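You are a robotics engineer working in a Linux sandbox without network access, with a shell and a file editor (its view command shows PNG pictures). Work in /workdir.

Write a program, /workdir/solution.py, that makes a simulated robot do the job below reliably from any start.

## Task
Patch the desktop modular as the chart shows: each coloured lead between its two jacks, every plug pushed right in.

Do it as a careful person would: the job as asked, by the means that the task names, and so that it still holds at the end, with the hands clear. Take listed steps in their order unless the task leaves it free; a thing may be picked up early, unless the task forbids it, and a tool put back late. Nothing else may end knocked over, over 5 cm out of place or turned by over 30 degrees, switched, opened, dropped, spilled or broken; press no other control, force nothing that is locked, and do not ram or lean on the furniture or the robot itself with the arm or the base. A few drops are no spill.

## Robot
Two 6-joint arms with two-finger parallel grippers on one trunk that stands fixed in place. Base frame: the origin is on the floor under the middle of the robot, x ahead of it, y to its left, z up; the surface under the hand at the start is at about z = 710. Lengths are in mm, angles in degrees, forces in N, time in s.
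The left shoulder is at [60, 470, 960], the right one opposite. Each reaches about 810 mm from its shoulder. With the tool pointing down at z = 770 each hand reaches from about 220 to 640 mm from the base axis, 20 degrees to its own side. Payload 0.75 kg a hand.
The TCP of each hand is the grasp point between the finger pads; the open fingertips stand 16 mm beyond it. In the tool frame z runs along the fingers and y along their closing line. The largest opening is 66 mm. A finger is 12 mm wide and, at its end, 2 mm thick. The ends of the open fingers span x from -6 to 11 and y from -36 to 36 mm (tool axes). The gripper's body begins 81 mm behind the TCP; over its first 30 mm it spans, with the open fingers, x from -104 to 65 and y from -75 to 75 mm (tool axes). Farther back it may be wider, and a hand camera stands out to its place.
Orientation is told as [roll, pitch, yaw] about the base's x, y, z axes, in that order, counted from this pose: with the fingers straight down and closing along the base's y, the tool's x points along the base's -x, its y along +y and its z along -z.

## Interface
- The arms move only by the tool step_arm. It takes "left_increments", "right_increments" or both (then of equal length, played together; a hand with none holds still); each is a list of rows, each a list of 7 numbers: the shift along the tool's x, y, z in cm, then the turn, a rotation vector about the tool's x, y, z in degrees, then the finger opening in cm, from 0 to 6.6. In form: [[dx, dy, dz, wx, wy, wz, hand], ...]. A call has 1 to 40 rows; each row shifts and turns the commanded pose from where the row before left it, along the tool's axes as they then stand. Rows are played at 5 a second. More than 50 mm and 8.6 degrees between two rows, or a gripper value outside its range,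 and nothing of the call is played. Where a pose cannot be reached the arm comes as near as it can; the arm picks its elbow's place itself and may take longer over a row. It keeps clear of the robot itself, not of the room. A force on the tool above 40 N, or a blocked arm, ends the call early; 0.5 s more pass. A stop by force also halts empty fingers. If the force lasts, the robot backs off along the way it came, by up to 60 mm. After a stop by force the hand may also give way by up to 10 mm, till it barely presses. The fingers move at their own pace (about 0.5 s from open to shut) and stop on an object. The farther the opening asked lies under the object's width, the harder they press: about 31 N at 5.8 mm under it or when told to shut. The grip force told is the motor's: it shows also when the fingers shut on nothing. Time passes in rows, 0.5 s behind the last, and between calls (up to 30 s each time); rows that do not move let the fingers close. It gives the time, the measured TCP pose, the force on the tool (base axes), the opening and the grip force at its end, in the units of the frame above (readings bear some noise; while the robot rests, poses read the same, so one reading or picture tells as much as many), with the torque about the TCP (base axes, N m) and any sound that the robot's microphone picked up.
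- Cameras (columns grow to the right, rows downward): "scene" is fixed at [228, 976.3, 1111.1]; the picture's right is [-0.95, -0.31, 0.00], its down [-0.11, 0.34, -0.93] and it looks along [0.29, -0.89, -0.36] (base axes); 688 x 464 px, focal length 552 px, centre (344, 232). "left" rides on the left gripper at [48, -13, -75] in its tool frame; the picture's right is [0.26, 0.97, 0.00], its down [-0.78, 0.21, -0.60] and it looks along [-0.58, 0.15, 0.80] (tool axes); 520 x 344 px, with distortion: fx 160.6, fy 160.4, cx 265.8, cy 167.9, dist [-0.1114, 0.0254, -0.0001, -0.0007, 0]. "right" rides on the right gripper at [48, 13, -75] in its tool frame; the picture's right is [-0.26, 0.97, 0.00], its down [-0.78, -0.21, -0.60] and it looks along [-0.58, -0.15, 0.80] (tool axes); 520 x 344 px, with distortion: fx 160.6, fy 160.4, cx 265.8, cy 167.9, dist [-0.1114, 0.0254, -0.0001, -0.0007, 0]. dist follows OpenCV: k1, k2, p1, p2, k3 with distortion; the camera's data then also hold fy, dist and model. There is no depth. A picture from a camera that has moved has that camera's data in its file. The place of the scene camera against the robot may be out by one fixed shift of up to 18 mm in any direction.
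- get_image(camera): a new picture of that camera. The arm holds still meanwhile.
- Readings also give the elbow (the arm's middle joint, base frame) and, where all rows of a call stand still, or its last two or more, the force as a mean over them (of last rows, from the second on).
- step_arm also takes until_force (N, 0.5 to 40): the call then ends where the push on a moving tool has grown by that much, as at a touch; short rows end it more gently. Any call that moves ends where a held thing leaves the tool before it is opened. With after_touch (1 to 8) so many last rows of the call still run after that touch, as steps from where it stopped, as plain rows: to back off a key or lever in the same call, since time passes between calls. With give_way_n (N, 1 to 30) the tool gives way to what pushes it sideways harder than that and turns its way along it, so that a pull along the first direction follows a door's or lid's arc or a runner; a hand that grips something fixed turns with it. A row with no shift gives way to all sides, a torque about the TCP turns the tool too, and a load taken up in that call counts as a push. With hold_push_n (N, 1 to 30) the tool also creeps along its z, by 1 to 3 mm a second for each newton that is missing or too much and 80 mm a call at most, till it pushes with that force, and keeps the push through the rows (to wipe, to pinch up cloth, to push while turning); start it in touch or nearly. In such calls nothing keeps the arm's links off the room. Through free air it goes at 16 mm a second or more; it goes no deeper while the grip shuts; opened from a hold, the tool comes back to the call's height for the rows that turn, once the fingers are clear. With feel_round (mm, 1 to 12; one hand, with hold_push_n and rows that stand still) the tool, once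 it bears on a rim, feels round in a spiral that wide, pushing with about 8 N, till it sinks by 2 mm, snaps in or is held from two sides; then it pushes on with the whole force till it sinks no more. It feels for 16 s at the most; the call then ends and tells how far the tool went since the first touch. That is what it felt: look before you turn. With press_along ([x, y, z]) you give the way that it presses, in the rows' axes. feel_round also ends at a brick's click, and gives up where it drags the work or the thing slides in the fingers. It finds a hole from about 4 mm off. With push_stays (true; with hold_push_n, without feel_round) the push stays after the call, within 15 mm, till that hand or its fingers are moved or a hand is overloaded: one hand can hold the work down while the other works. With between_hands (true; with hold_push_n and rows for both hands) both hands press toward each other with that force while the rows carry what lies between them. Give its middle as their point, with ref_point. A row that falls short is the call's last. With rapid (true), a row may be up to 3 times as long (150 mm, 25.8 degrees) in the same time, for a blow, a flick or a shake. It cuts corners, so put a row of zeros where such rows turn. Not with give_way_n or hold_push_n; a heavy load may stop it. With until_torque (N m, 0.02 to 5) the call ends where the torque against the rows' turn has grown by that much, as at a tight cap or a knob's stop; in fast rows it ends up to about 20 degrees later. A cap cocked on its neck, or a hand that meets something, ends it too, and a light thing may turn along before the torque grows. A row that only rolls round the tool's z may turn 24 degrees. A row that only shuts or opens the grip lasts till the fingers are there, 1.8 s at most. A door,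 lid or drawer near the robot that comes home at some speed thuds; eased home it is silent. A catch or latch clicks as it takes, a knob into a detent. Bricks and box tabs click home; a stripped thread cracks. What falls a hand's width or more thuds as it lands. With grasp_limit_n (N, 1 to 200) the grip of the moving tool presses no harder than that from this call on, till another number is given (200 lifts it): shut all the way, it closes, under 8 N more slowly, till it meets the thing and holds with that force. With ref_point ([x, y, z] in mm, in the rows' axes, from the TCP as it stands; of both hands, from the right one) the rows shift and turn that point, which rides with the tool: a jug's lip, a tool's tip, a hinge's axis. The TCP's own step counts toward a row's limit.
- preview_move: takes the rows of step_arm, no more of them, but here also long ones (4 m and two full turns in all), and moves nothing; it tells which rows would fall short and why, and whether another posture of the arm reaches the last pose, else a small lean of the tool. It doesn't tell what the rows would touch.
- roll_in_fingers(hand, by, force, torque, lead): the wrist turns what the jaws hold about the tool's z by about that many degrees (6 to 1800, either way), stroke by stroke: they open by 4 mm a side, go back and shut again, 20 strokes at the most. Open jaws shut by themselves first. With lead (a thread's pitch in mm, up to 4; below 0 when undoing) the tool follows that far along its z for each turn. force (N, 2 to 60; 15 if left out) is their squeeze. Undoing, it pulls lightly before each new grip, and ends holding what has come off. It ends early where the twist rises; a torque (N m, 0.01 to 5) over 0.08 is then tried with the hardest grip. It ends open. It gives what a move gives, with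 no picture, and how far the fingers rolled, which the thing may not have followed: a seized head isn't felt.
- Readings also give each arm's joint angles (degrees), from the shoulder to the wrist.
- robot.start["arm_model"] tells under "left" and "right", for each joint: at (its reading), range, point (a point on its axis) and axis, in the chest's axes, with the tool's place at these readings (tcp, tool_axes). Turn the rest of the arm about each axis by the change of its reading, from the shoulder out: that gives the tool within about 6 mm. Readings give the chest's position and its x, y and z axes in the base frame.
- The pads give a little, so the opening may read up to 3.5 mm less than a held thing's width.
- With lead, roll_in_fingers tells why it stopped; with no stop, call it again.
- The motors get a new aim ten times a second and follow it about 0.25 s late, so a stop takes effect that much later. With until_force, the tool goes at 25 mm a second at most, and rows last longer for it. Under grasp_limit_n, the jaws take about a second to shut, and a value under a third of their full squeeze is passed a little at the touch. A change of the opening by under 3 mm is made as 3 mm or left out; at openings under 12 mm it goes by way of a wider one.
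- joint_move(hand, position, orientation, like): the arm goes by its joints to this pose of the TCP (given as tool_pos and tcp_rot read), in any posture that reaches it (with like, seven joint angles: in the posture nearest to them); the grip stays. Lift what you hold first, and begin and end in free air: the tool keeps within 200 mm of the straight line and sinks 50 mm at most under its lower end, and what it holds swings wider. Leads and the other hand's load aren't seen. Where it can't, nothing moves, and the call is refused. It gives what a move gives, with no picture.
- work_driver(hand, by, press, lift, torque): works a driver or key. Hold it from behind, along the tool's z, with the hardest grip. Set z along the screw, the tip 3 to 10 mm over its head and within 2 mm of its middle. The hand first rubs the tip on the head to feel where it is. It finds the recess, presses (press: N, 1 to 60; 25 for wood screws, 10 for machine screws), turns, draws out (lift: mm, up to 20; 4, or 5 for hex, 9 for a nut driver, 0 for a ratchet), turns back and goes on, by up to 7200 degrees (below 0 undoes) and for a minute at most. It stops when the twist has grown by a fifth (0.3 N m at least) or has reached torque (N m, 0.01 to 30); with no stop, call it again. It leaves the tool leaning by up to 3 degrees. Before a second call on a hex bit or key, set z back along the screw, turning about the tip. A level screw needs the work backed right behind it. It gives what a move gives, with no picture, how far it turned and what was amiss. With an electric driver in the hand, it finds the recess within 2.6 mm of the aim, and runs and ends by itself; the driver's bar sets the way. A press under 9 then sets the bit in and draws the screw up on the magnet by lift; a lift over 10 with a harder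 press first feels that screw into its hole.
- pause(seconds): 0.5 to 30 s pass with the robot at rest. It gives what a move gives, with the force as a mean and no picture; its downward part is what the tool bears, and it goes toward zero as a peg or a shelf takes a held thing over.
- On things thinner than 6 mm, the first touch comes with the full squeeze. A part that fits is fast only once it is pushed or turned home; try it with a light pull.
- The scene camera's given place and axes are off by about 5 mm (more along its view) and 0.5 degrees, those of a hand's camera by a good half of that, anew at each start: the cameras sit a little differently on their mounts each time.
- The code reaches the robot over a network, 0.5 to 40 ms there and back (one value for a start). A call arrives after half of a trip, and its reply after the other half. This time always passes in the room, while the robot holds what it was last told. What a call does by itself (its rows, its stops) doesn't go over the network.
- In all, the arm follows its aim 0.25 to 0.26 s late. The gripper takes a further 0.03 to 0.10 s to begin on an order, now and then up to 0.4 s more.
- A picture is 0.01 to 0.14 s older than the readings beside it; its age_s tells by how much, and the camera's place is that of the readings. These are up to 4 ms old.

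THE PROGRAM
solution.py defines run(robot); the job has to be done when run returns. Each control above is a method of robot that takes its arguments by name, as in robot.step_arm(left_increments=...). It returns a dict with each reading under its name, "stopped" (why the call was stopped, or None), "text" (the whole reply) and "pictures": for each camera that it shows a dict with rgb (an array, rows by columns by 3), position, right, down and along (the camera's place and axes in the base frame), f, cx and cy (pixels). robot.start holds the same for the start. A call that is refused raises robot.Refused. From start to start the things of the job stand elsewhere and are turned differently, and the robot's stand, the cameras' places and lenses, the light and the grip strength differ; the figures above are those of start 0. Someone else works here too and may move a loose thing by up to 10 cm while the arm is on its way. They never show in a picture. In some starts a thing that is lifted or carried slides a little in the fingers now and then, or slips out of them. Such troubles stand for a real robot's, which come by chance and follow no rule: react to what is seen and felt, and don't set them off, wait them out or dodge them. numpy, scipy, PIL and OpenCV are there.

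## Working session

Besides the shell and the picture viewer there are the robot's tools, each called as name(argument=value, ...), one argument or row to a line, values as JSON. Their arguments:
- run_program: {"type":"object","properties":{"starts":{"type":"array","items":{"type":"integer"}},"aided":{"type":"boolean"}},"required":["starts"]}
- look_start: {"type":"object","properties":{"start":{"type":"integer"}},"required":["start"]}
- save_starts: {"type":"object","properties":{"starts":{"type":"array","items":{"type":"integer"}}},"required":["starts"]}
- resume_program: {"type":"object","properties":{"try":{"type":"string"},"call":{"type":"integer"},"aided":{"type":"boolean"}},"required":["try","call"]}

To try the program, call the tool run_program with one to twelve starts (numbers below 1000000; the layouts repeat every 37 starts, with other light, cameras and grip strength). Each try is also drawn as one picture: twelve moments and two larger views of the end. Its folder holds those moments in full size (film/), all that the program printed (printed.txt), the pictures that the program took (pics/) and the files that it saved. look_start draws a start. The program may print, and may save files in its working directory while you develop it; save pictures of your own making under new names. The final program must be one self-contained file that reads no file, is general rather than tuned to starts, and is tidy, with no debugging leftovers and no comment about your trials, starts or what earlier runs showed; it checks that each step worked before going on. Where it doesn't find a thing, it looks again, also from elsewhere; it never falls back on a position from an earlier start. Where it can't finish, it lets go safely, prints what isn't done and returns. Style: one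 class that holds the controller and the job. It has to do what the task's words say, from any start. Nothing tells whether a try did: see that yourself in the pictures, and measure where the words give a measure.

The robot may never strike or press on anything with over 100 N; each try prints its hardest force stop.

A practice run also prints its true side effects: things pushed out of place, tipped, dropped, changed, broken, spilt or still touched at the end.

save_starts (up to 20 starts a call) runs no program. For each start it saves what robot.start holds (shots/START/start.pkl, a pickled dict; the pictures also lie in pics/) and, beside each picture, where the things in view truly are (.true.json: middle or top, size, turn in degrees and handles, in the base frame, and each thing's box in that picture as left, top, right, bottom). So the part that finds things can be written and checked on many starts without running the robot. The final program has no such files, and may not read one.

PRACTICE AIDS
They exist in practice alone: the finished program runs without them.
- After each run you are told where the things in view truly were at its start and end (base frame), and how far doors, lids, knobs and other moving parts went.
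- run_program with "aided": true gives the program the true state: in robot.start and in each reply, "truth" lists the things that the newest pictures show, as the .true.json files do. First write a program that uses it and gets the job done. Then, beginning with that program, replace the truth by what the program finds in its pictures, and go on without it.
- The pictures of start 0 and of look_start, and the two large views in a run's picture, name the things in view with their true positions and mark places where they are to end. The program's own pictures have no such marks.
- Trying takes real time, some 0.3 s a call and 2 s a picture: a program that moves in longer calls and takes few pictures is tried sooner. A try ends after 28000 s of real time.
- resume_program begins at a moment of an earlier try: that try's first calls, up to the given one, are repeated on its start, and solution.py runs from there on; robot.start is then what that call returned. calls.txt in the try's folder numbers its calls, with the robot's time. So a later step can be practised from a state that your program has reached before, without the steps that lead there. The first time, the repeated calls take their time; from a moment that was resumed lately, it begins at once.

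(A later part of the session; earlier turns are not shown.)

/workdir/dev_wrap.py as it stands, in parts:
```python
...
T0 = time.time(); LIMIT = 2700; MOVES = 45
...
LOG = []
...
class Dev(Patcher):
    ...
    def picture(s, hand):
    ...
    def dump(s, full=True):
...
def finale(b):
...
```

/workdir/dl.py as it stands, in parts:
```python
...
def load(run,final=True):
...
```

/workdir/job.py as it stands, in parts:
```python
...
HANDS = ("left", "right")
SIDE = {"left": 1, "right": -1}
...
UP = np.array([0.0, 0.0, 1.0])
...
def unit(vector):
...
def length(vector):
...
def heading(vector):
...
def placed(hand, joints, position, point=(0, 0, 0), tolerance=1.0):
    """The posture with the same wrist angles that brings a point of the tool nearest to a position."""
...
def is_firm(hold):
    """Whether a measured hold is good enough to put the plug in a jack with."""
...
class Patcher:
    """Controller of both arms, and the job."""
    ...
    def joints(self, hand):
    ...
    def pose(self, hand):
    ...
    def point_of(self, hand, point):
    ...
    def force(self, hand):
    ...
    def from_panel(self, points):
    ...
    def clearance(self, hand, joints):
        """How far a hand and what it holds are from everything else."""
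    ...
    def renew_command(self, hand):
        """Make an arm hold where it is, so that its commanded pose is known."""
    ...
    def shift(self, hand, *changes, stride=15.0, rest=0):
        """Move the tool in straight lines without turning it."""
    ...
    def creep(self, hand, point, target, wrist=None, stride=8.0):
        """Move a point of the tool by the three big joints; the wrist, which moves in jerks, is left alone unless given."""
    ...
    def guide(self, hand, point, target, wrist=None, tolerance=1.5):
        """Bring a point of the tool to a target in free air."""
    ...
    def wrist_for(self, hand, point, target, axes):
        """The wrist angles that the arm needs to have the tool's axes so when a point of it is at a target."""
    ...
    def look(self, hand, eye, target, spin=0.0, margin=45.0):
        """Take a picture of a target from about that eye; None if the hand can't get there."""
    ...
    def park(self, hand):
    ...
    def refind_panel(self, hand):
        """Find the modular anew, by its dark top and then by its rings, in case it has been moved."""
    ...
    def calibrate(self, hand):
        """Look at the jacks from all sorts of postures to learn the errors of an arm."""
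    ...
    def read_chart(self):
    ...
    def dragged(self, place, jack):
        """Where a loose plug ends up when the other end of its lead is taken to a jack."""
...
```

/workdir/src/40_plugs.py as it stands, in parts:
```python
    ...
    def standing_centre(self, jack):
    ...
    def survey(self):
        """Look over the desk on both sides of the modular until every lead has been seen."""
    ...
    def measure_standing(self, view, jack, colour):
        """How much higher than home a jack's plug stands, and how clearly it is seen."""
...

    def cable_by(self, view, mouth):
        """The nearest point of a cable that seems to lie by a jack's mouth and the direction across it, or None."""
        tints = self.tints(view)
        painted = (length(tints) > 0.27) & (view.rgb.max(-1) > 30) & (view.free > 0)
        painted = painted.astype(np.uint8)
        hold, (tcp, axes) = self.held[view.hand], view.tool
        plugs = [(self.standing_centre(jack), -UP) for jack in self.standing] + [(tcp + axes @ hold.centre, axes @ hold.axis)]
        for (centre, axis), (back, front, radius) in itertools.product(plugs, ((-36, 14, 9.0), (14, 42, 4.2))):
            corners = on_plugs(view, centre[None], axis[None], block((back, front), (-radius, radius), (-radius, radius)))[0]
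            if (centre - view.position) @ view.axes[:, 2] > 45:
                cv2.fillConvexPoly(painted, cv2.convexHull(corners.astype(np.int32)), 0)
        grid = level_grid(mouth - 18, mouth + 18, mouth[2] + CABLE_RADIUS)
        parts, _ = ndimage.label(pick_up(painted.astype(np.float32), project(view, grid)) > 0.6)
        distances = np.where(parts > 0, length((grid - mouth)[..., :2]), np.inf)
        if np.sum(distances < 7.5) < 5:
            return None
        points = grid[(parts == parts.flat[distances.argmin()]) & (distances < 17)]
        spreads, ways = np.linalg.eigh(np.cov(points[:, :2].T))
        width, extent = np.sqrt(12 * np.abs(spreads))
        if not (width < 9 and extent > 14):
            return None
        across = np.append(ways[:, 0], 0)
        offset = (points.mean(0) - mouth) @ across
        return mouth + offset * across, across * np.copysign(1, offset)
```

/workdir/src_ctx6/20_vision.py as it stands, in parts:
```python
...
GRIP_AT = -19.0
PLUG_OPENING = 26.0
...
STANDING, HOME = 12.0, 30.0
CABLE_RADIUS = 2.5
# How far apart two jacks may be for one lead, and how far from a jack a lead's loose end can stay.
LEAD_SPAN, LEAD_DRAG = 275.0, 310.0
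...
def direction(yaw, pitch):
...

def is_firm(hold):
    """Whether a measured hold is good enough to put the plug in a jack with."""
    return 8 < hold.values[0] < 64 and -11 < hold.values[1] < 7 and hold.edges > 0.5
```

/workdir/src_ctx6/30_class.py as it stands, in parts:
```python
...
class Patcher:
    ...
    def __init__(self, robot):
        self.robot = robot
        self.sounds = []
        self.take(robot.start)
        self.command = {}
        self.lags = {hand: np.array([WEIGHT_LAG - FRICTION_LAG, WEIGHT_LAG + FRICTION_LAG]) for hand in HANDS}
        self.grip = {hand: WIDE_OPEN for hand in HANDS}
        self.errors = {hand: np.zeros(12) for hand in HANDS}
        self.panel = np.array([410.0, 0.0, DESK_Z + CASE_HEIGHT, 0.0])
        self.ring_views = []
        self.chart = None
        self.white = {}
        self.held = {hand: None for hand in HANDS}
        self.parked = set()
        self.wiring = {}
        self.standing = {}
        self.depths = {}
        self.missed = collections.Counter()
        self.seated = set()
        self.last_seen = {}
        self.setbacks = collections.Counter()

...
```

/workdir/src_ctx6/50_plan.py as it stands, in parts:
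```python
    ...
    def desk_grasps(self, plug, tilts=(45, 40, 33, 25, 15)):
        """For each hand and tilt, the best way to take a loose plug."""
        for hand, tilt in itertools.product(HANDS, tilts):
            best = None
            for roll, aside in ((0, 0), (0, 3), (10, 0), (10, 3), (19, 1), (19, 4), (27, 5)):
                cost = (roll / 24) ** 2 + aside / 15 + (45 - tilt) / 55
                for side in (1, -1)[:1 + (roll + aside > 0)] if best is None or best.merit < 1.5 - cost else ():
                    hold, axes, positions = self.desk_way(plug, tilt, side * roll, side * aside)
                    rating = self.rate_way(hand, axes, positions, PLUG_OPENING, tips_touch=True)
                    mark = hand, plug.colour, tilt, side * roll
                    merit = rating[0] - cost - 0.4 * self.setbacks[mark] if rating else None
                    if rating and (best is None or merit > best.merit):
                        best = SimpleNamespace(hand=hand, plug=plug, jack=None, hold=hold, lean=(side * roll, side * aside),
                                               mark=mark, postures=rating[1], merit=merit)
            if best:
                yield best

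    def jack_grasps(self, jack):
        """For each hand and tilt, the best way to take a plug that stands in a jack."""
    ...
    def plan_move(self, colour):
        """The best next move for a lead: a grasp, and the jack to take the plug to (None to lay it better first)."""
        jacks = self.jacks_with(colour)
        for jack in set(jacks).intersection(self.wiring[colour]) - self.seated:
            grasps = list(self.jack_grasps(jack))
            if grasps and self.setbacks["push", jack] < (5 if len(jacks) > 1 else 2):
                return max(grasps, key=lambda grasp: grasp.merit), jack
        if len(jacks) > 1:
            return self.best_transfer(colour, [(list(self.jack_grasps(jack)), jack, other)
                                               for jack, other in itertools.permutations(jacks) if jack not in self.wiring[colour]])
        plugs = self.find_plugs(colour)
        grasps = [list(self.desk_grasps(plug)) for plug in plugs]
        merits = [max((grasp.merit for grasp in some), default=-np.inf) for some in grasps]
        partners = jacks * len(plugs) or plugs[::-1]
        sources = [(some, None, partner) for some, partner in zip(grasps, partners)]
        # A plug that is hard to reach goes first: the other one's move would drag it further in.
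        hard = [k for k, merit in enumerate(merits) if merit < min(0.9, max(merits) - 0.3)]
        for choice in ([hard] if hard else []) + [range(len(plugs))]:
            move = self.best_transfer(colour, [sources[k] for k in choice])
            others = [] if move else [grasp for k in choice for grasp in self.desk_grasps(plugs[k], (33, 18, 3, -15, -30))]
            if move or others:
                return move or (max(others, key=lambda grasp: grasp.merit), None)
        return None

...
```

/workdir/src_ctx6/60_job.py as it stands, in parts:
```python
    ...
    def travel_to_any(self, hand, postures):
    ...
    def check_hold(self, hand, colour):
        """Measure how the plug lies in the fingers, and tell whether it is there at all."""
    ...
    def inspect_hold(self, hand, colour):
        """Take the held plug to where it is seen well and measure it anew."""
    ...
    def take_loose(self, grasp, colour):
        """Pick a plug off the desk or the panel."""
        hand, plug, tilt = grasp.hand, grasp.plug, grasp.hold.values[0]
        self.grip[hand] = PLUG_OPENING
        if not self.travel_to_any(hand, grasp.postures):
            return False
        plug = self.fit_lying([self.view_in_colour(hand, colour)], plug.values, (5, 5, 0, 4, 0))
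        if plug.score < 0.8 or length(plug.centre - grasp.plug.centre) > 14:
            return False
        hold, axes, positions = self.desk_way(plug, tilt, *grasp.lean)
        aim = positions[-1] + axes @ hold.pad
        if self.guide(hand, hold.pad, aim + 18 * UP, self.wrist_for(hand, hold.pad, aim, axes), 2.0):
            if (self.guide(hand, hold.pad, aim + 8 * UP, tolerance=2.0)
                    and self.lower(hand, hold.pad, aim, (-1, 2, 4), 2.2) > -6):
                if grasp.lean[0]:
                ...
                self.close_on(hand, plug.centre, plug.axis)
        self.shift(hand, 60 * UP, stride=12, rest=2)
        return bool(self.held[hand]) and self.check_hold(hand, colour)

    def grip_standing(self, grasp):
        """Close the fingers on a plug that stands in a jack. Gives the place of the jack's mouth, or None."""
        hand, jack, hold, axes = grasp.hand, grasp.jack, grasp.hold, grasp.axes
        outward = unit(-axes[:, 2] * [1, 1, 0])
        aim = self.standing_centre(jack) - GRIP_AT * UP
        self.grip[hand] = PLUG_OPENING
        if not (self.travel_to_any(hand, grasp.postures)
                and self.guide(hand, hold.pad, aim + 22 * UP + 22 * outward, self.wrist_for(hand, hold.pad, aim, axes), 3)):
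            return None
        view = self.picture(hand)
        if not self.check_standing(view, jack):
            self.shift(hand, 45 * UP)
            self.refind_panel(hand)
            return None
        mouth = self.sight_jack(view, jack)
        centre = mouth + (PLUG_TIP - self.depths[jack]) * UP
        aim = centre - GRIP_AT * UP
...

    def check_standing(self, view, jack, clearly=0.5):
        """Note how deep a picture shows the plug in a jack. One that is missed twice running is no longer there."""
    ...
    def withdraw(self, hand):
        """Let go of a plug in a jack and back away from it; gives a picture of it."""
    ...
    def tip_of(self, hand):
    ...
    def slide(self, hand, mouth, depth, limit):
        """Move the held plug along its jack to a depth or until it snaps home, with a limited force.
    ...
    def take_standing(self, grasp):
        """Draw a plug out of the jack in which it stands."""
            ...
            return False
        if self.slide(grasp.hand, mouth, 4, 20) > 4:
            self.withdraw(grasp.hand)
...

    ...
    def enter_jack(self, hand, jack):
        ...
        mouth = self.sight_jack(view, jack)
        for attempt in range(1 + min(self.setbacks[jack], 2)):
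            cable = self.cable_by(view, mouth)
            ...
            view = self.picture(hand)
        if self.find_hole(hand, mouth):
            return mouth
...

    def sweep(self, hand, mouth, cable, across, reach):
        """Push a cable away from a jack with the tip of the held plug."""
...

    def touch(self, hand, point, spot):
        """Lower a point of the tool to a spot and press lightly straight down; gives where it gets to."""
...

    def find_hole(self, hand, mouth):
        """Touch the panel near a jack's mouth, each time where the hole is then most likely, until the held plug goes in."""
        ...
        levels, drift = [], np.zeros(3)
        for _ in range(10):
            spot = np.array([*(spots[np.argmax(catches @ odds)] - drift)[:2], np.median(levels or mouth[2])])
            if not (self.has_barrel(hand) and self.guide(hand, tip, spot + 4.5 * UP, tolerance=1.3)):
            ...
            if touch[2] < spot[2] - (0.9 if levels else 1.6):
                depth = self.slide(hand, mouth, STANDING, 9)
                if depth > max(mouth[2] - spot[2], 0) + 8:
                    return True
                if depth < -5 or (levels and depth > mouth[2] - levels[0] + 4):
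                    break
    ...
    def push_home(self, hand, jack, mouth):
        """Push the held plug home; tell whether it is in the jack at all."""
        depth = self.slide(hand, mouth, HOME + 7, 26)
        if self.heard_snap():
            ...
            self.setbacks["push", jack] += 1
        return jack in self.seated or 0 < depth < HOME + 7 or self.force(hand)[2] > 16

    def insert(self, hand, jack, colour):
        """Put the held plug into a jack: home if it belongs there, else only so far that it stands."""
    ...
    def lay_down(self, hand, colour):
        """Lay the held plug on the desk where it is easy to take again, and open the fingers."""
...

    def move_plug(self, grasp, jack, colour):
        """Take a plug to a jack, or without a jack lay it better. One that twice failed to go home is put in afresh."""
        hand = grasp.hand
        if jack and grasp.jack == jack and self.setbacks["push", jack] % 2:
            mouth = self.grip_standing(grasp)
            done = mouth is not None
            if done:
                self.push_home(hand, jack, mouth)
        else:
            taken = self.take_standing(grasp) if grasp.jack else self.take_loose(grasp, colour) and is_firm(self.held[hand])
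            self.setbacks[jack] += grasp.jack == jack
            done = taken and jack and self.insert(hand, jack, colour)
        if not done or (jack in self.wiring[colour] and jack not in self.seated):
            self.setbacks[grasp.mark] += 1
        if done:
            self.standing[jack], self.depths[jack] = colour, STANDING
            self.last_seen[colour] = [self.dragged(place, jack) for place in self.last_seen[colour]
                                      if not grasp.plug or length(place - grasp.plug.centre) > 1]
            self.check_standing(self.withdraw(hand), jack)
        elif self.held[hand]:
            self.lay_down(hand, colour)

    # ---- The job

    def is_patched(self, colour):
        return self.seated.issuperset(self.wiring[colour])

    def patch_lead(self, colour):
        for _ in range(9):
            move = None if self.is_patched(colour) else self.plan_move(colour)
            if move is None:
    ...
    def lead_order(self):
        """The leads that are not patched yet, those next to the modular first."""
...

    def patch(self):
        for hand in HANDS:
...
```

```bash
cd /workdir; for s in 5 18 1; do echo "--- $s"; ./lg2.sh 027_start$s; done; cat t_v.py
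```

```text
--- 5
 STOP step_arm "OOR 20.0 mm and 3.0 degrees)";
59 yellow:  left tilt 45 ((-10, 0), [650 188 717] yaw -1 s 1.39)) m 0.6), (0, 1)); L [1.3 -0.7 1]; L [2.4 -2.3 0.1]; C([45.9 -0.1 -0.6 1 0.6] p 0.92 m 0.88 e 0.73); ring 5 [0.5 0.5 0]; T [1.4 0.1 0.8]; T [-0.3 1.6 -1.4]; slide 12 5:1 8:1 11:1 13:2(0.4,1.1); slide 37 15:1 15:2 17:7 19:8 23:9 27:9 28:9 SNAP; M (0, 1)[(755, 1)] -> (0.50, 0.92);
100 yellow:  left tilt 45 ((0, 0), [676 239 717] yaw 4 s 1.52)) m 1.3), (1, 0)); L [-0 0.1 -1.4]; C([45.2 0.7 -0.9 0.9 -0.4] p 0.90 m 0.83 e 0.80); ring 3 [0.1 -0.1 0]; T [0.2 0.8 -3.4]; slide 12 7:1 10:1 13:3(0.2,0.6); slide 37 14:1 16:2 16:4 18~9 19:7 20~11 25:11 28:10 30:10 SNAP; M (1, 0)[(754, 1)] -> (0.00, 0.89);
137 purple:  right tilt 25 ((10, 0), [615 -291 717] yaw 350 s 1.85)) m 0.4), (5, 1)); L [-0.9 -1.1 0.7]; L [0.1 0.1 -0.1]; C([24.9 0.4 2.1 -0.4 -0.7] p 0.62 m 0.93 e 0.92); ring 3 [-0.5 -0.3 0]; T [0.7 -1.4 -2.8]; slide 12 6:1 9:2 11:2 14:3(0.7,-0.5); slide 37 17:1 17:1 18:6 19~8 19~11 20~13 23~16 26:17 30:19 SNAP; M (5, 1)[(754, 1)] -> (-1.00, 0.95);
177 purple:  right tilt 25 ((0, 0), [607 -332 717] yaw 335 s 1.92)) m 1.0), (4, 2)); L [2.1 1.6 -1.8]; C([25.4 0.2 1.6 -0.2 -0.2] p 0.61 m 0.95 e 0.89); ring 7 [-0 -0.3 0]; T [1.6 -0.1 -1.1]; T [1.4 0.2 -1.1]; T [-1.9 2.1 1.4]; T [1.1 -0.4 -0.4]; T [-2.6 -1.1 1.2]; T [-0.7 -0.7 1]; T [1.7 -0.3 -3.8]; slide 12 8:1 10:1 12:1 14:3(2.2,-0.6); slide 37 14:1 16:6 16:5 19~8 20:7 23~11 26:9 29:10 SNAP; M (4, 2)[(754, 1)] -> (-0.50, 0.88);
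237 green:  right tilt 40 ((0, 0), [735 -371 717] yaw 4 s 1.57)) m 1.0), (4, 0)); L [-0.7 -0.2 -1.1]; C([42.1 -0.8 0.6 -0.2 -0.2] p 0.71 m 0.74 e 0.91); ring 8 [-0.4 -1 0]; T [1.9 -0.3 -1.6]; T [1.7 -0.8 -4.5]; slide 12 9:1 11:1 15:2(1.4,-0.6); slide 37 16:1 17:4 18:7 19:6 24~10 27:8 30:10 SNAP; M (4, 0)[(754, 1)] -> (-1.00, 0.86);
278 green:  right tilt 40 ((10, 3), [740 -293 717] yaw -5 s 1.54)) m 0.1), (0, 2)); L [2 -0.1 -0.1]; L [1.8 0.2 -0.1]; C([42.3 0.7 1.1 -0.4 -0.3] p 0.51 m 0.76 e 0.89); ring 6 [2.4 0.8 0]; T [0 -1.1 -4.7]; slide 12 8:1 9:1 10:4 14:4(0.1,-0.8); slide 37 15:1 16:5 16~7 23~10 29:7 SNAP; M (0, 2)[(754, 0)] -> (0.00, 0.83);
314 orange: 
--- 18

56 yellow:  left tilt 45 ((-10, -3), [585 239 717] yaw 0 s 1.58)) m 0.3), (0, 1)); L [0.6 2.5 1.1]; L [2.1 -1.7 0.1]; C([29.4 0.4 0.2 -0.2 1.4] p 0.74 m 0.54 e 0.78); ring 3 [-0.7 0.2 0]; T [0.9 -0 0.5]; T [-0.6 -0.2 0.9]; T [3.6 1 0.6]; T [1.9 -2.4 0.5]; T [1.9 1.8 0.6]; T [-2.9 -0.7 0.6]; T [-2 2 0.8]; T [3.9 -0.8 0.8]; T [-1 -4 0.7]; T [0.8 -0.8 0.8]; enter_jack (0, 1) q [60 24 120 -94 48 141] -> None; C([47.3 2.3 -1.1 0.3 0.6] p 0.74 m 0.76 e 0.79); ring 6 [-0 0.2 0]; T [2.1 1.1 -2.7]; slide 12 6:1 9:2 10:3 12:5(2.3,1.5); slide 37 13:1 16:7 18:5 19:8 20~12 21~15 24:15 27:17 29:18 SNAP; M (0, 1)[(754, 1)] -> (-0.50, 0.92);
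146 yellow:  left tilt 33 ((0, 0), [586 259 717] yaw 28 s 1.61)) m 0.6), (1, 0)); L [1.6 -2.7 4.2]; take_loose -> False;
161 yellow:  left tilt 33 ((-19, -4), [553 240 717] yaw 16 s 1.57)) m -0.7), (1, 0)); L [0.9 -0.9 3.5]; L [0.9 -0.4 0]; C([35.1 1.5 -0.9 0.1 0.3] p 0.88 m 0.82 e 0.86); ring 2 [0.7 0.3 0]; T [0.9 -0.2 -3.2]; slide 12 6:1 9:3 13:4(0.4,0.3); slide 37 13:1 16:7 17:6 18:10 23~15 25:13 28:16 SNAP; M (1, 0)[(754, 1)] -> (0.00, 0.93);
199 purple:  right tilt 33 ((10, 0), [665 -231 717] yaw 345 s 1.76)) m 0.7), (5, 1)); L [-1.2 0.4 -0.2]; L [0.8 0.8 0.1]; C([34 -3.7 2.8 -0.1 -0.6] p 0.63 m 0.79 e 0.90); ring 3 [-1.6 0.1 0]; T [0.5 -0.8 -0.5]; T [4.2 -1.2 -3.2]; slide 12 7:1 10:2 12:4 15:6(3.5,-2.4); slide 37 15:1 16:6 19~9 20:8 23:9 25:9 27:10 30:11 SNAP; M (5, 1)[(754, 1)] -> (-0.50, 0.90);
244 purple:  right tilt 45 ((0, 0), [644 -277 729] yaw 351 pitch 1 s 0.93)) m 1.5), (4, 2)); L [0.5 -0.4 -4.7]; take_loose -> False;
259 purple:  right tilt 40 ((0, 0), [659 -273 717] yaw 354 s 1.59)) m 1.2), (4, 2)); L [1.3 0.3 -3.3]; C([40.2 -6.3 2.3 -0.2 -0.7] p 0.81 m 0.68 e 0.90); ring 8 [-1.3 0.4 0]; T [1.3 -0.2 -1.7]; slide 12 5:1 9:2 11:1 15:5(2.1,-1.4); slide 37 16:1 19~7 19:3 20~8 24~10 26:7 30:10 SNAP; M (4, 2)[(754, 0)] -> (-0.50, 0.92);
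295 orange:  left tilt 45 ((0, 0), [564 350 717] yaw 3 s 1.39)) m 1.3), (0, 0)); L [0 -1.1 -1.3]; C([46.1 3.1 0.2 1.1 -0.2] p 0.71 m 0.83 e 0.71); ring 5 [1.1 -0.5 0]; T [0 1 0.6]; T [3.1 0.4 -1.7]; slide 12 5:1 8:2 10:2 11:5 16:7(1.7,0.7); M (0, 0)[(767, 1)] -> (12.00, 0.97);
331 orange: 
--- 1

56 purple:  right tilt 33 ((10, 0), [608 -237 716] yaw 353 s 1.80)) m 0.5), (5, 1)); L [0.3 -0.4 -0.4]; L [0.7 0.5 -0.2]; C([34.1 1.3 1.6 0.3 -1.2] p 0.70 m 0.87 e 0.93); ring 2 [-0.7 -0 0]; T [1 -1.5 -1.2]; T [2 -1.1 -3.7]; slide 12 7:1 10:2 14:3(1.9,-0.8); slide 37 15:1 17:4 19:5 21:6 23:7 27:8 30:7 SNAP; M (5, 1)[(754, 0)] -> (-0.50, 0.93);
97 purple:  right tilt 25 ((0, 0), [602 -273 716] yaw 333 s 1.87)) m 1.0), (4, 2)); L [-0.2 1.2 -2.7]; C([25.2 0.2 1.9 0.6 -0.7] p 0.66 m 0.91 e 0.89); ring 5 [-0.1 0.2 0]; T [0 -0.2 -3]; slide 12 6:1 10:2 13:1(0.1,-0.5); slide 37 16:1 18:2 18:3 19:7 22~9 25:8 29:9 SNAP; M (4, 2)[(754, 1)] -> (-1.00, 0.91);
134 yellow:  left tilt 25 ((-10, -3), [633 233 716] yaw 359 s 1.42)) m 0.2), (0, 1)); L [-0.4 -0.5 0.6]; L [0.6 -0.2 0.1]; C([25.4 0.9 -0 0.8 -0] p 0.81 m 0.96 e 0.76); ring 3 [0.1 -0.1 0]; T [-0.2 0.5 -2.9]; slide 12 6:1 9:2 10:2 16~8(-0.6,1.0); slide 37 17:1 17:6 18~9 19~11 23~14 26:13 29:14 SNAP; M (0, 1)[(754, 1)] -> (-1.00, 0.89);
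172 yellow:  left tilt 33 ((0, 0), [634 279 716] yaw 15 s 1.61)) m 1.2), (1, 0)); L [2.8 -2.3 2]; C([34.9 0.3 -0.3 0.9 -1.5] p 0.81 m 0.94 e 0.84); ring 1 [-0.2 0.1 0]; T [-0.6 0.6 -4.9]; slide 12 8:1 10:3 10:4 17~9(-0.8,1.2); slide 37 17:1 17:7 18~10 19~13 24~16 25:13 30:16 SNAP; M (1, 0)[(754, 1)] -> (-0.50, 0.76);
207 green:  right tilt 45 ((0, 0), [616 -362 716] yaw 3 s 1.65)) m 1.1), (4, 0)); L [0.1 -0.6 -3.6]; C([46.5 1.3 1.4 0.4 -1.2] p 0.93 m 0.70 e 0.90); ring 6 [0.2 -0.2 0]; T [1.3 -0.3 -3]; slide 12 7:1 11:2 14:3(1.6,0.3); slide 37 14:1 17:6 19:5 21:7 25:8 27:8 30:11 SNAP; M (4, 0)[(754, 1)] -> (-1.50, 0.92);
245 green:  right tilt 25 ((0, 0), [632 -271 716] yaw 318 s 1.81)) m 0.8), (0, 2)); L [-0.3 0.9 -2.8]; C([31.5 -0.2 2.1 0 0] p 0.84 m 0.77 e 0.88); CABLE 7.0 dir -4; T [-0.4 0.6 0.2]; ring 0 [1.2 -0.1 0]; T [0.7 0.2 -0.3]; T [0.5 0.1 -0.3]; T [2.2 0.2 -3.4]; slide 12 6:1 8:1 10:2 10:3 11:5 12~8(1.0,-0.7); slide 37 12:1 12:5 13~8 15~10 16:8 16:8 16~10 16~13 17~15 17~18 17~20 17~23 18~25 18~28(1.3,-0.5); M (0, 2)[(768, 1)] -> (13.50, 0.58);
309 green: 
import sys
from dl import *
ims=[];lab=[]
for a in sys.argv[1:]:
    run,n=a.split(':'); b,V=load(run); v=min(V,key=lambda v:abs(v.n-int(n))); px(v)
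    im=(255*(v.rgb[...,::-1]/255)**0.65).astype(np.uint8)[40:240,150:390]; S=2.2; im=cv2.resize(im,None,fx=S,fy=S,interpolation=cv2.INTER_CUBIC)
    P=lambda p:tuple(np.round((p-[150,40]+0.5)*S-0.5).astype(int))
    if getattr(v,'hold',None) is not None:
        h=v.hold; tcp,ax=v.tool; c=tcp+ax@h.centre
        for p in on_plugs(v,c[None],(ax@h.axis)[None],(INSIDE+OUTSIDE)/2)[0]: cv2.circle(im,P(p),1,(0,0,255),-1)
    for p in np.clip(project(v,b.from_panel(JACK_PLACES)),-999,999): cv2.circle(im,P(p),2,(0,255,0),-1)
    ims.append(im); lab.append(f'{run[9:]}:{v.n}')
cv2.imwrite('v.png',montage(ims,3,1,lab))
```

```bash
cd /workdir; grep -h "measure_standing" runs/027_start{17,27,1}/log.txt | cut -c1-80; python3 t_v.py 027_start17:193 027_start17:213 027_start17:309 027_start27:285 027_start1:308 027_start3:221
```

```text
99  measure_standing (0, 1)[] -> (0.00, 0.91)
134  measure_standing (1, 0)[] -> (0.00, 0.94)
194  measure_standing (5, 1)[(758, 1)] -> (1.50, 0.69)
197  measure_standing (5, 1)[(758, 1)] -> (2.00, 0.90)
214  measure_standing (5, 1)[(758, 1)] -> (2.00, 0.90)
310  measure_standing (4, 2)[] -> (4.50, 0.97)
111  measure_standing (0, 1)[(754, 1)] -> (-1.00, 0.86)
149  measure_standing (1, 0)[(754, 1)] -> (-0.50, 0.89)
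200  measure_standing (5, 1)[(754, 1)] -> (-0.50, 0.89)
286  measure_standing (4, 2)[(758, 1)] -> (3.50, 0.78)
97  measure_standing (5, 1)[(754, 0)] -> (-0.50, 0.93)
134  measure_standing (4, 2)[(754, 1)] -> (-1.00, 0.91)
172  measure_standing (0, 1)[(754, 1)] -> (-1.00, 0.89)
207  measure_standing (1, 0)[(754, 1)] -> (-0.50, 0.76)
245  measure_standing (4, 0)[(754, 1)] -> (-1.50, 0.92)
309  measure_standing (0, 2)[(768, 1)] -> (13.50, 0.58)
```

View /workdir/v.png

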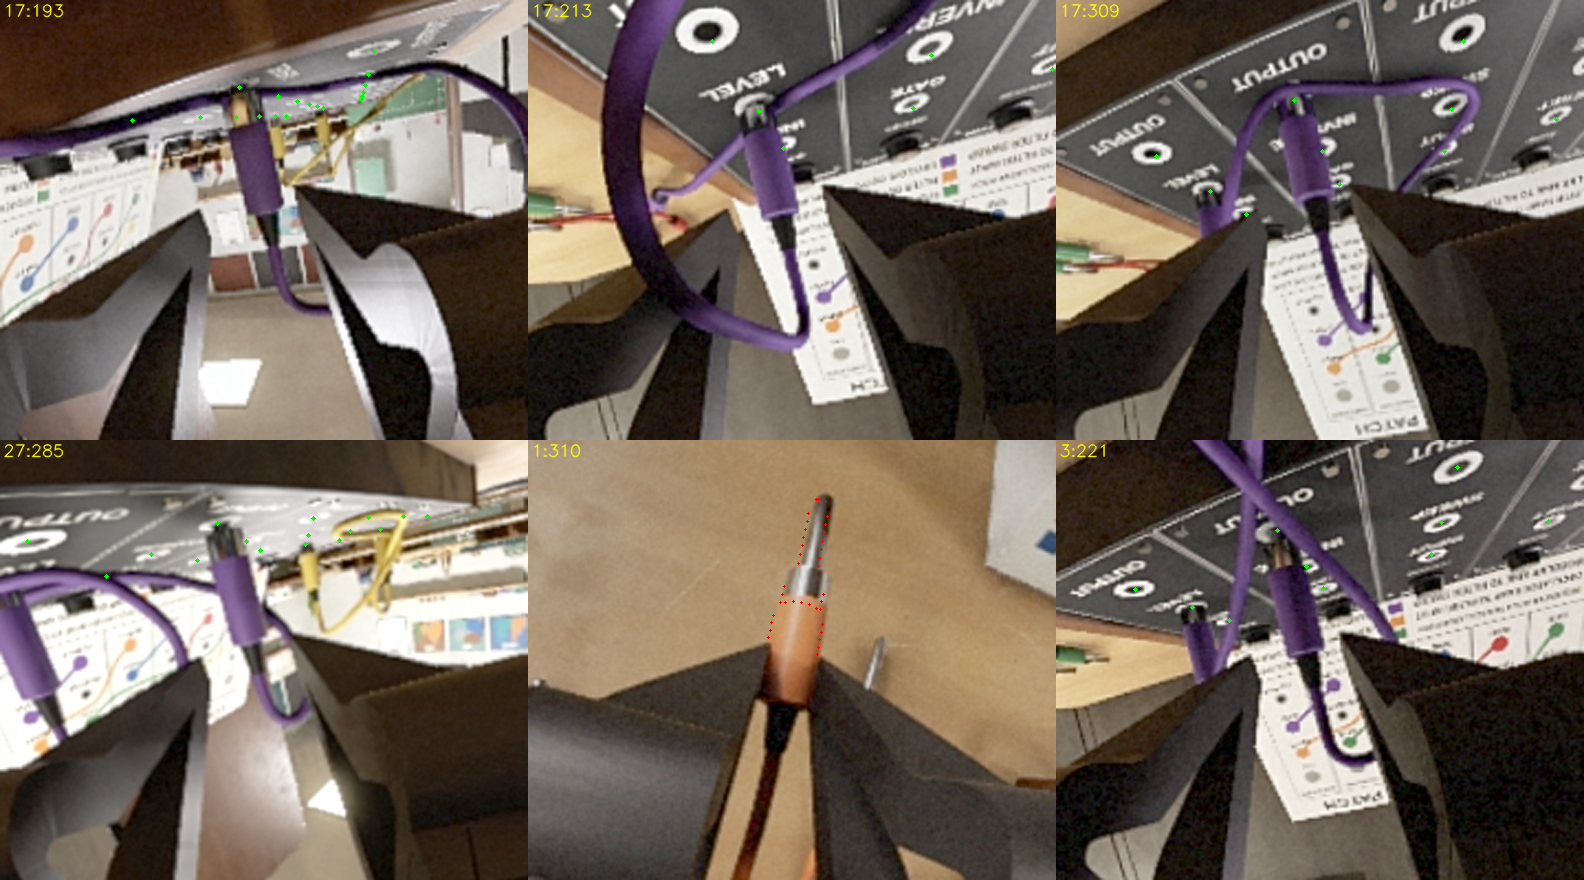

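```bash
cd /workdir; grep -h -A2 "CABLE" runs/027_start{3,27,1}/log.txt | cut -c1-60; python3 - <<'E'
from dl import *
for s in (3,27,1):
    b,V=load(f'027_start{s}'); print(s,[(v.n,v.tag) for v in V if v.tag in('enter_jack','sweep')])
E
```

```text
285  CABLE 3.0 dir 117
288  T [ 1.1 -1.  -0.4]
291  sweep  -> None
--
168  CABLE 3.5 dir 131
171  T [ 2.9  0.4 -0.6]
175  sweep  -> None
--
265  CABLE 7.0 dir -4
267  T [-0.4  0.6  0.2]
271  sweep  -> None
3 [(80, 'enter_jack'), (122, 'enter_jack'), (160, 'enter_jack'), (200, 'enter_jack'), (257, 'enter_jack'), (285, 'enter_jack'), (292, 'enter_jack')]
27 [(70, 'enter_jack'), (94, 'enter_jack'), (129, 'enter_jack'), (168, 'enter_jack'), (176, 'enter_jack'), (219, 'enter_jack'), (263, 'enter_jack')]
1 [(75, 'enter_jack'), (123, 'enter_jack'), (181, 'enter_jack'), (220, 'enter_jack'), (276, 'enter_jack'), (314, 'enter_jack')]
```

```bash
cd /workdir; cat dl.py
```

```text
import pickle,cv2,numpy as np,glob,sys
from job import *
from montage import montage
np.set_printoptions(suppress=True,linewidth=200,precision=2)
def load(run,final=True):
    run=glob.glob(f'runs/{run}*')[0] if not run.startswith('runs') else run
    L=pickle.load(open(run+'/log.pkl','rb')); b=Patcher.__new__(Patcher); b.panel=L['panel']; b.errors=L['errors']; b.chart=L['chart']; b.plugged={}; b.calls=L['calls']; b.log=L; b.white=L.get('white',{}); b.standing={}; b.seated=set()
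    V=[]
    F=sorted([f for f in glob.glob(run+'/pics/*.png') if 'scene' not in f and not f.split('/')[-1].startswith('000')],key=lambda f:int(f.split('/')[-1].split('_')[0])); F=F[len(F)-len(L['views']):]
    for d,f in zip(L['views'],F):
        v=SimpleNamespace(**d); v.file=f; V.append(v); assert v.hand in f
        if final: b.place_camera(v,b.errors[v.hand])
    return b,V
def px(v):
    im=cv2.imread(v.file); v.rgb=im[...,::-1].astype(np.float32); v.free=Patcher.free_of_fingers(v,v.open); return v
def show(v,gamma=0.8):
    im=(255*(px(v).rgb[...,::-1]/255)**gamma).astype(np.uint8).copy()
    cs,_=cv2.findContours((v.free<0.5).astype(np.uint8),cv2.RETR_LIST,cv2.CHAIN_APPROX_NONE); cv2.drawContours(im,cs,-1,(255,0,255),1); return im
def tplugs(v): return [t for t in (v.truth or []) if t['name'].endswith('plug')]
def scatter(x,y,c=None,w=270,h=190,yl=None,title=''):
    im=np.full((h,w,3),255,np.uint8); x=np.array(x,float); y=np.array(y,float); yl=yl or (y.min()-1e-6,y.max()+1e-6)
    X=lambda a:int(8+(a-x.min())/(np.ptp(x)+1e-9)*(w-16)); Y=lambda a:int(h-8-(a-yl[0])/(yl[1]-yl[0])*(h-16))
    cv2.line(im,(0,Y(0)),(w,Y(0)),(200,200,200)); cv2.line(im,(X(0),0),(X(0),h),(200,200,200)); cv2.rectangle(im,(0,0),(w-1,h-1),(0,0,0))
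    for i in range(len(x)): cv2.circle(im,(X(x[i]),Y(y[i])),2,(0,0,220) if c is not None and c[i]>0 else (220,0,0),-1)
    cv2.putText(im,f'{title} x {x.min():.2f}..{x.max():.2f} y {yl[0]:.1f}..{yl[1]:.1f}',(3,12),0,0.38,(0,0,0),1,cv2.LINE_AA); return im
```

```bash
cd /workdir; sed -i "s|run=glob.glob(f'runs/{run}\*')\[0\] if|run=f'runs/{run}' if|" dl.py; python3 t_v.py 027_start3:285 027_start27:168 027_start1:265 027_start3:292 027_start27:176 027_start1:272 027_start3:302 027_start27:200 027_start1:309; python3 -c "
import cv2; im=cv2.imread('v.png'); cv2.imwrite('v.png',cv2.resize(im,None,fx=0.75,fy=0.75,interpolation=cv2.INTER_AREA))"
```

```text
(no output)
```

View /workdir/v.png

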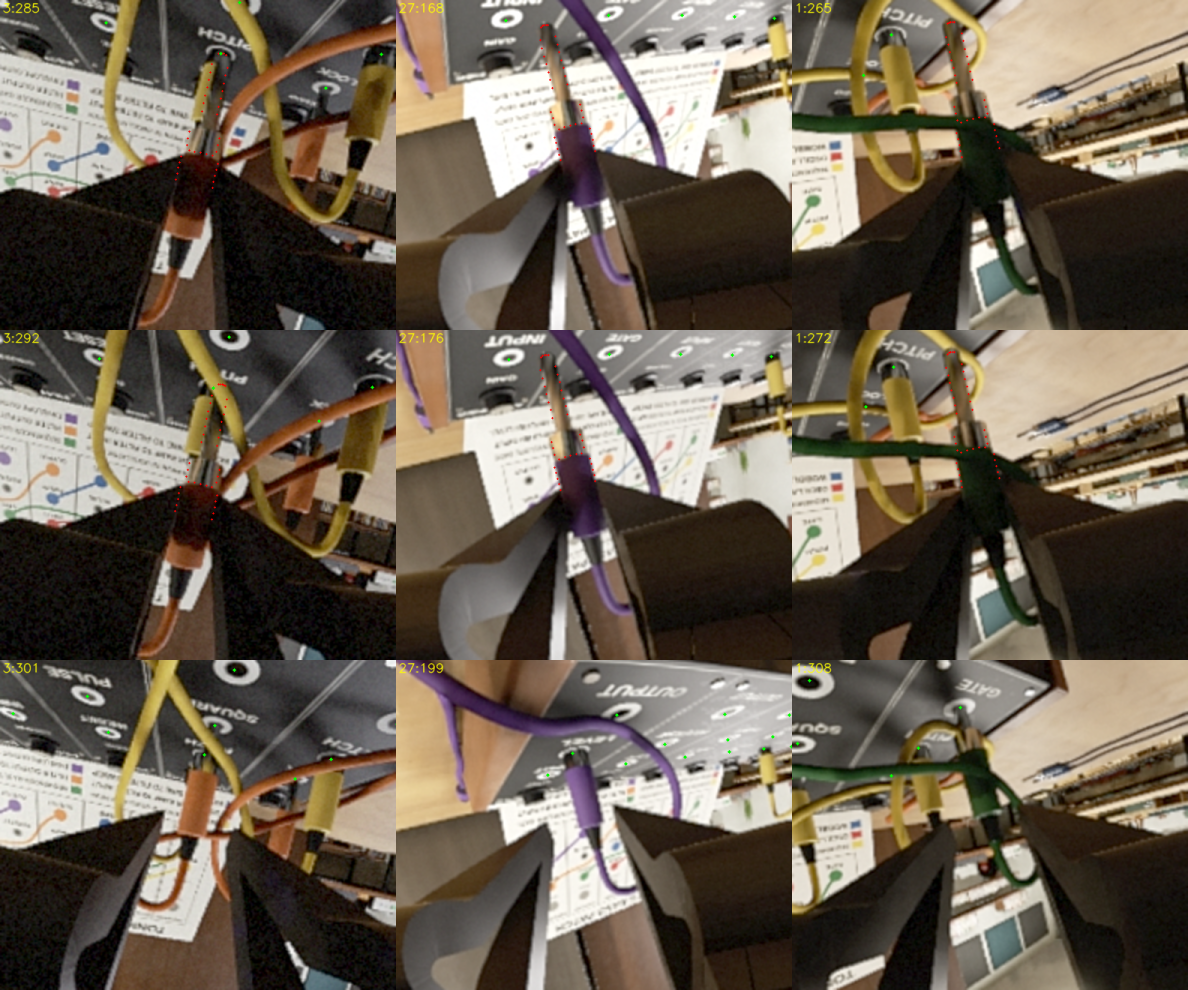

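```bash
cd /workdir
python3 - <<'E'
import re
p='src/40_plugs.py'; s=open(p).read()
i=s.index("    def cable_by(")
s=s[:i].rstrip()+"\n"
open(p,'w').write(s)

p='src/20_vision.py'; s=open(p).read()
s=s.replace("CABLE_RADIUS = 2.5\n","")
s=s.replace("\n\n\n\ndef is_firm","\n\n\ndef is_firm")
open(p,'w').write(s)

p='src/50_plan.py'; s=open(p).read()
s=s.replace("(45 - tilt) / 55","((45 - tilt) / 22) ** 2 / (1 + (45 - tilt) / 45)")
s=s.replace("self.setbacks[\"push\", jack] < (5 if len(jacks) > 1 else 2)","self.setbacks[\"push\", jack] < (10 if len(jacks) > 1 else 2)")
s=s.replace("min(0.9, max(merits) - 0.3)","min(0.7, max(merits) - 0.3)")
open(p,'w').write(s)

p='src/60_job.py'; s=open(p).read()
s=s.replace("""        self.shift(hand, 60 * UP, stride=12, rest=2)
        return bool(self.held[hand]) and self.check_hold(hand, colour)
""","""        self.shift(hand, 60 * UP, stride=12, rest=2)
        if not self.held[hand]:
            return False
        clear = self.check_hold(hand, colour) and self.held[hand].metal > 0.55 and abs(self.held[hand].values[0] - tilt) < 6
        return clear or self.inspect_hold(hand, colour)
""")
i=s.index("        for attempt in range(1 + min(self.setbacks[jack], 2)):")
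j=s.index("        if self.find_hole(hand, mouth):")
s=s[:i]+"""        if self.setbacks[jack] > 1 or self.setbacks["push", jack]:
            self.clear_mouth(hand, mouth, 11 + 3 * min(self.setbacks["push", jack] // 2, 3))
"""+s[j:]
i=s.index("    def sweep(")
j=s.index("    def touch(")
s=s[:i]+'''    def clear_mouth(self, hand, mouth, radius):
        """Push any cable away from a jack by circling it with the tip of the held plug, just above the panel."""
        tip, start = self.tip_of(hand), heading(self.pose(hand)[1][:, 2]) + 90
        rim = mouth + 5 * direction(start, 0.0)
        if self.guide(hand, tip, rim + 8 * UP):
            level = np.clip(self.touch(hand, tip, rim)[2] - mouth[2], -2, 1) + 1.5
            self.creep(hand, tip, rim + level * UP)
            for outward in direction(start + np.arange(0, 361, 60), 0.0):
                spots = [mouth + level * UP + share * radius * outward for share in (1, 0.75, 0.5)]
                rooms = [min(self.clearance(hand, placed(hand, self.joints(hand), spot + 10 * UP, tip)), 1) for spot in spots]
                self.creep(hand, tip, spots[int(np.argmax(rooms))], stride=5)
            self.creep(hand, tip, self.point_of(hand, tip) + 10 * UP)

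'''+s[j:]
s=s.replace("for _ in range(10):\n            spot","for _ in range(7):\n            spot")
s=s.replace("""                depth = self.slide(hand, mouth, STANDING, 9)
                if depth > max(mouth[2] - spot[2], 0) + 8:
                    return True
""","""                inside = max(mouth[2] - spot[2], 0) + 8
                depth = self.slide(hand, mouth, inside - 1, 3)
                if depth > inside - 1:
                    depth = self.slide(hand, mouth, STANDING, 9)
                if depth > inside:
                    return True
""")
s=s.replace("depth = self.slide(hand, mouth, HOME + 7, 26)","depth = self.slide(hand, mouth, HOME + 7, min(20 + 4 * self.setbacks[\"push\", jack], 28))")
s=s.replace("self.force(hand)[2] > 16","self.force(hand)[2] > 14")
s=s.replace("            self.setbacks[jack] += grasp.jack == jack\n","")
s=s.replace("if self.slide(grasp.hand, mouth, 4, 20) > 4:","if self.slide(grasp.hand, mouth, 4, 24) > 4:")
i=s.index("    def patch(self):")
s=s[:i]+'''    def inspect(self):
        """Look at all plugs that are thought to be home. One that isn't seen to be gets a close look, and is dropped from them if it isn't."""
        doubtful = set(self.seated)
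        for eye, hand in itertools.product(((-170, 110, 150), (-60, 260, 170), (-170, 20, 170), (-40, 120, 230)), HANDS):
            side = np.array([1, SIDE[hand], 1])
            view = doubtful and self.look(hand, self.from_panel(side * eye), self.from_panel(side * [0, 90, 0]))
            for jack in list(doubtful) if view else ():
                rise, clearness = self.measure_standing(view, jack, self.standing[jack])
                if clearness > 0.55 and abs(rise) < 2.5:
                    doubtful.remove(jack)
        for jack in doubtful:
            for grasp in sorted(self.jack_grasps(jack), key=lambda grasp: -grasp.merit)[:3]:
                view = self.face_standing(grasp)
                there = view and self.check_standing(view, jack)
                self.shift(grasp.hand, 45 * UP)
                if there and self.depths[jack] < HOME - 3:
                    self.seated.remove(jack)
                if there or jack not in self.seated:
                    break

    def is_done(self):
        return bool(self.wiring) and all(map(self.is_patched, self.wiring))

    def patch(self):
        for hand in HANDS:
            self.renew_command(hand)
        for hand in HANDS:
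            self.calibrate(hand)
        self.wiring = self.read_chart()
        self.survey()
        for _ in range(4):
            for colour in self.lead_order():
                self.patch_lead(colour)
            self.inspect()
            if self.is_done():
                break

    def finish(self):
        """Let go of anything, take the hands clear and tell what is left to do."""
        for hand in HANDS:
            if self.held[hand]:
                self.lay_down(hand, None)
            self.park(hand)
        if self.is_done():
            print("All leads are patched.")
        else:
            print("Not patched:", ", ".join(self.lead_order()) or "all leads")


def run(robot):
    patcher = Patcher(robot)
    try:
        patcher.patch()
    except GiveUp as reason:
        print("Stopped because", reason)
    finally:
        patcher.finish()
'''
s=s.replace('''    def grip_standing(self, grasp):
        """Close the fingers on a plug that stands in a jack. Gives the place of the jack's mouth, or None."""
        hand, jack, hold, axes = grasp.hand, grasp.jack, grasp.hold, grasp.axes
        outward = unit(-axes[:, 2] * [1, 1, 0])
        aim = self.standing_centre(jack) - GRIP_AT * UP
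        self.grip[hand] = PLUG_OPENING
        if not (self.travel_to_any(hand, grasp.postures)
                and self.guide(hand, hold.pad, aim + 22 * UP + 22 * outward, self.wrist_for(hand, hold.pad, aim, axes), 3)):
            return None
        view = self.picture(hand)
        if not self.check_standing(view, jack):
            self.shift(hand, 45 * UP)
            self.refind_panel(hand)
            return None
''','''    def face_standing(self, grasp):
        """Bring the open fingers before a plug that stands in a jack. Gives a picture from there, or None."""
        hand, pad, axes = grasp.hand, grasp.hold.pad, grasp.axes
        aim = self.standing_centre(grasp.jack) - GRIP_AT * UP
        before = aim + 22 * UP - 22 * unit(axes[:, 2] * [1, 1, 0])
        self.grip[hand] = PLUG_OPENING
        if self.travel_to_any(hand, grasp.postures) and self.guide(hand, pad, before, self.wrist_for(hand, pad, aim, axes), 3):
            return self.picture(hand)
        return None

    def grip_standing(self, grasp):
        """Close the fingers on a plug that stands in a jack. Gives the place of the jack's mouth, or None."""
        hand, jack, hold = grasp.hand, grasp.jack, grasp.hold
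        outward = unit(-grasp.axes[:, 2] * [1, 1, 0])
        view = self.face_standing(grasp)
        if not (view and self.check_standing(view, jack)):
            self.shift(hand, 45 * UP)
            self.refind_panel(hand)
            return None
''')
open(p,'w').write(s)
E
sed -i "s/'sweep'/'clear_mouth'/; /^_cb = Dev.cable_by/,/^Dev.cable_by = cb/d" dev_wrap.py
sed -i 's/|sweep"/"/' lg2.sh
cat t_plan.py
```

```text
from dl import *
import json,time
class R: start={h+k:v for h in HANDS for k,v in (('_tool_pos',[400,0,900]),('_tcp_rot',[0,0,0]))}
W={'yellow':[(0,1),(1,0)],'green':[(0,2),(4,0)],'red':[(1,2),(3,0)],'blue':[(2,2),(3,1)],'orange':[(3,2),(5,0)],'purple':[(4,2),(5,1)]}
def things(n):
    T=[]
    for f in glob.glob(f'shots/{n}/pics/*.true.json'):
        for t in json.load(open(f))['things']:
            if all(t['name']!=u['name'] or length(np.array(t['centre'])-u['centre'])>5 for u in T): T.append(t)
    return T
for n in map(int,sys.argv[1:]):
    t0=time.time(); b0,V=load(f'runs/011_start{n}'); b=Patcher(R); b.panel=b0.panel; b.chart=(max(b.panel[0]+190,620),b.panel[1],0); b.wiring=W
    T=things(n); P={c:[SimpleNamespace(centre=np.array([*t['centre'][:2],b.desk_z()+t['centre'][2]-710]),axis=direction((t['yaw']+180)%180-90,0.),colour=c) for t in T if t['name']==c+' patch plug'] for c in W}
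    b.find_plugs=lambda c:P[c]; out=[]
    for c in ("yellow", "purple", "green", "orange", "red", "blue"):
        if len(P[c])<2:
            out.append(c+'?'); b.seated|=set(W[c]); b.standing.update({j:c for j in W[c]}); continue
        s=c[0].upper()+':'
        for k in range(7):
            if b.seated.issuperset(W[c]): break
            m=b.plan_move(c)
            if not m: s+=' FAIL'; break
            g,j,_=m; ap=b.jack_approach(g.hand,j,g.hold)
            if g.jack: del b.standing[g.jack]
            else:
                P[c]=[p for p in P[c] if p is not g.plug]
            for p in P[c]:
                o=(p.centre-b.jack_place(j))*[1,1,0]
                if length(o)>310: p.centre=np.array([*(b.jack_place(j)+310*unit(o))[:2],b.desk_z()+7]); p.axis=unit(o)
            b.standing[j]=c
            if j in W[c]: b.seated.add(j)
            s+=f" {g.hand[0]}{g.hold.values[0]:.0f}{'' if g.jack else '/%d'%g.roll}>{j[0]}{j[1]}({g.merit:.1f},{ap.merit:.1f})"
        out.append(s)
    print(n,b.panel.round(),round(time.time()-t0),'s',' | '.join(out))
```

```bash
cd /workdir && grep "====" runs/027_start3/log.txt | tail -2; python3 - <<'E'
p='src/60_job.py'; s=open(p).read()
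i=s.index("    def move_plug("); j=s.index("    # ---- The job")
s=s[:i]+'''    def move_plug(self, grasp, jack, colour):
        """Take a plug to a jack, or without a jack lay it better. One that twice failed to go home is put in afresh."""
        hand = grasp.hand
        if jack and grasp.jack == jack and self.setbacks["push", jack] % 2:
            mouth = self.grip_standing(grasp)
            done = mouth is not None
            if done:
                self.push_home(hand, jack, mouth)
        else:
            taken = self.take_standing(grasp) if grasp.jack else self.take_loose(grasp, colour) and is_firm(self.held[hand])
            self.setbacks["push", jack] += grasp.jack == jack and not taken
            done = taken and jack and self.insert(hand, jack, colour)
        if not done or (jack in self.wiring[colour] and jack not in self.seated):
            self.setbacks[grasp.mark] += 1
        if done:
            self.standing[jack], self.depths[jack] = colour, STANDING
            self.last_seen[colour] = [self.dragged(place, jack) for place in self.last_seen[colour]
                                      if not grasp.plug or length(place - grasp.plug.centre) > 1]
            seen = self.check_standing(self.withdraw(hand), jack)
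            if seen and self.depths[jack] >= HOME and self.setbacks["push", jack] > 1:
                self.seated.add(jack)
        elif self.held[hand]:
            self.lay_down(hand, colour)

'''+s[j:]
s=s.replace("""                    self.seated.remove(jack)
""","""                    self.seated.remove(jack)
                    self.setbacks["push", jack] = 1
""")
s=s.replace("""    def patch_lead(self, colour):
""","""    def patch_lead(self, colour):
        self.in_work = colour
""")
s=s.replace("self.lay_down(hand, None)","self.lay_down(hand, self.in_work)")
open(p,'w').write(s)
p='src/30_class.py'; s=open(p).read()
s=s.replace("        self.wiring = {}\n","        self.wiring = {}\n        self.in_work = None\n")
open(p,'w').write(s)
E
cat > dev_all.py <<'E'
def run(robot):
    global T0
    b = Dev(robot); T0 = time.time()
    try: b.patch(); b.finish()
    except TimeoutError: print('dev cap')
    except Exception: LOG.append(traceback.format_exc()); print(traceback.format_exc()[-300:])
    print('seated', len(b.seated), 'moves', len(b.states), 'setbacks', sum(b.setbacks.values()), 'real', round(time.time() - T0)); b.dump()
    if FINALE: finale(b); b.dump()
E
sed -n '/^def run(robot):/,$p' dev_wrap.py | head -3; echo "LIMIT = 3600; FINALE = False; MOVES = 32" > dev_cfg.py; ./mk.sh dev_cfg.py dev_all.py
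```

```text
268 ==== orange  t 749 cpu 31 rss 302
302 ==== orange  t 885 cpu 34 rss 302
```

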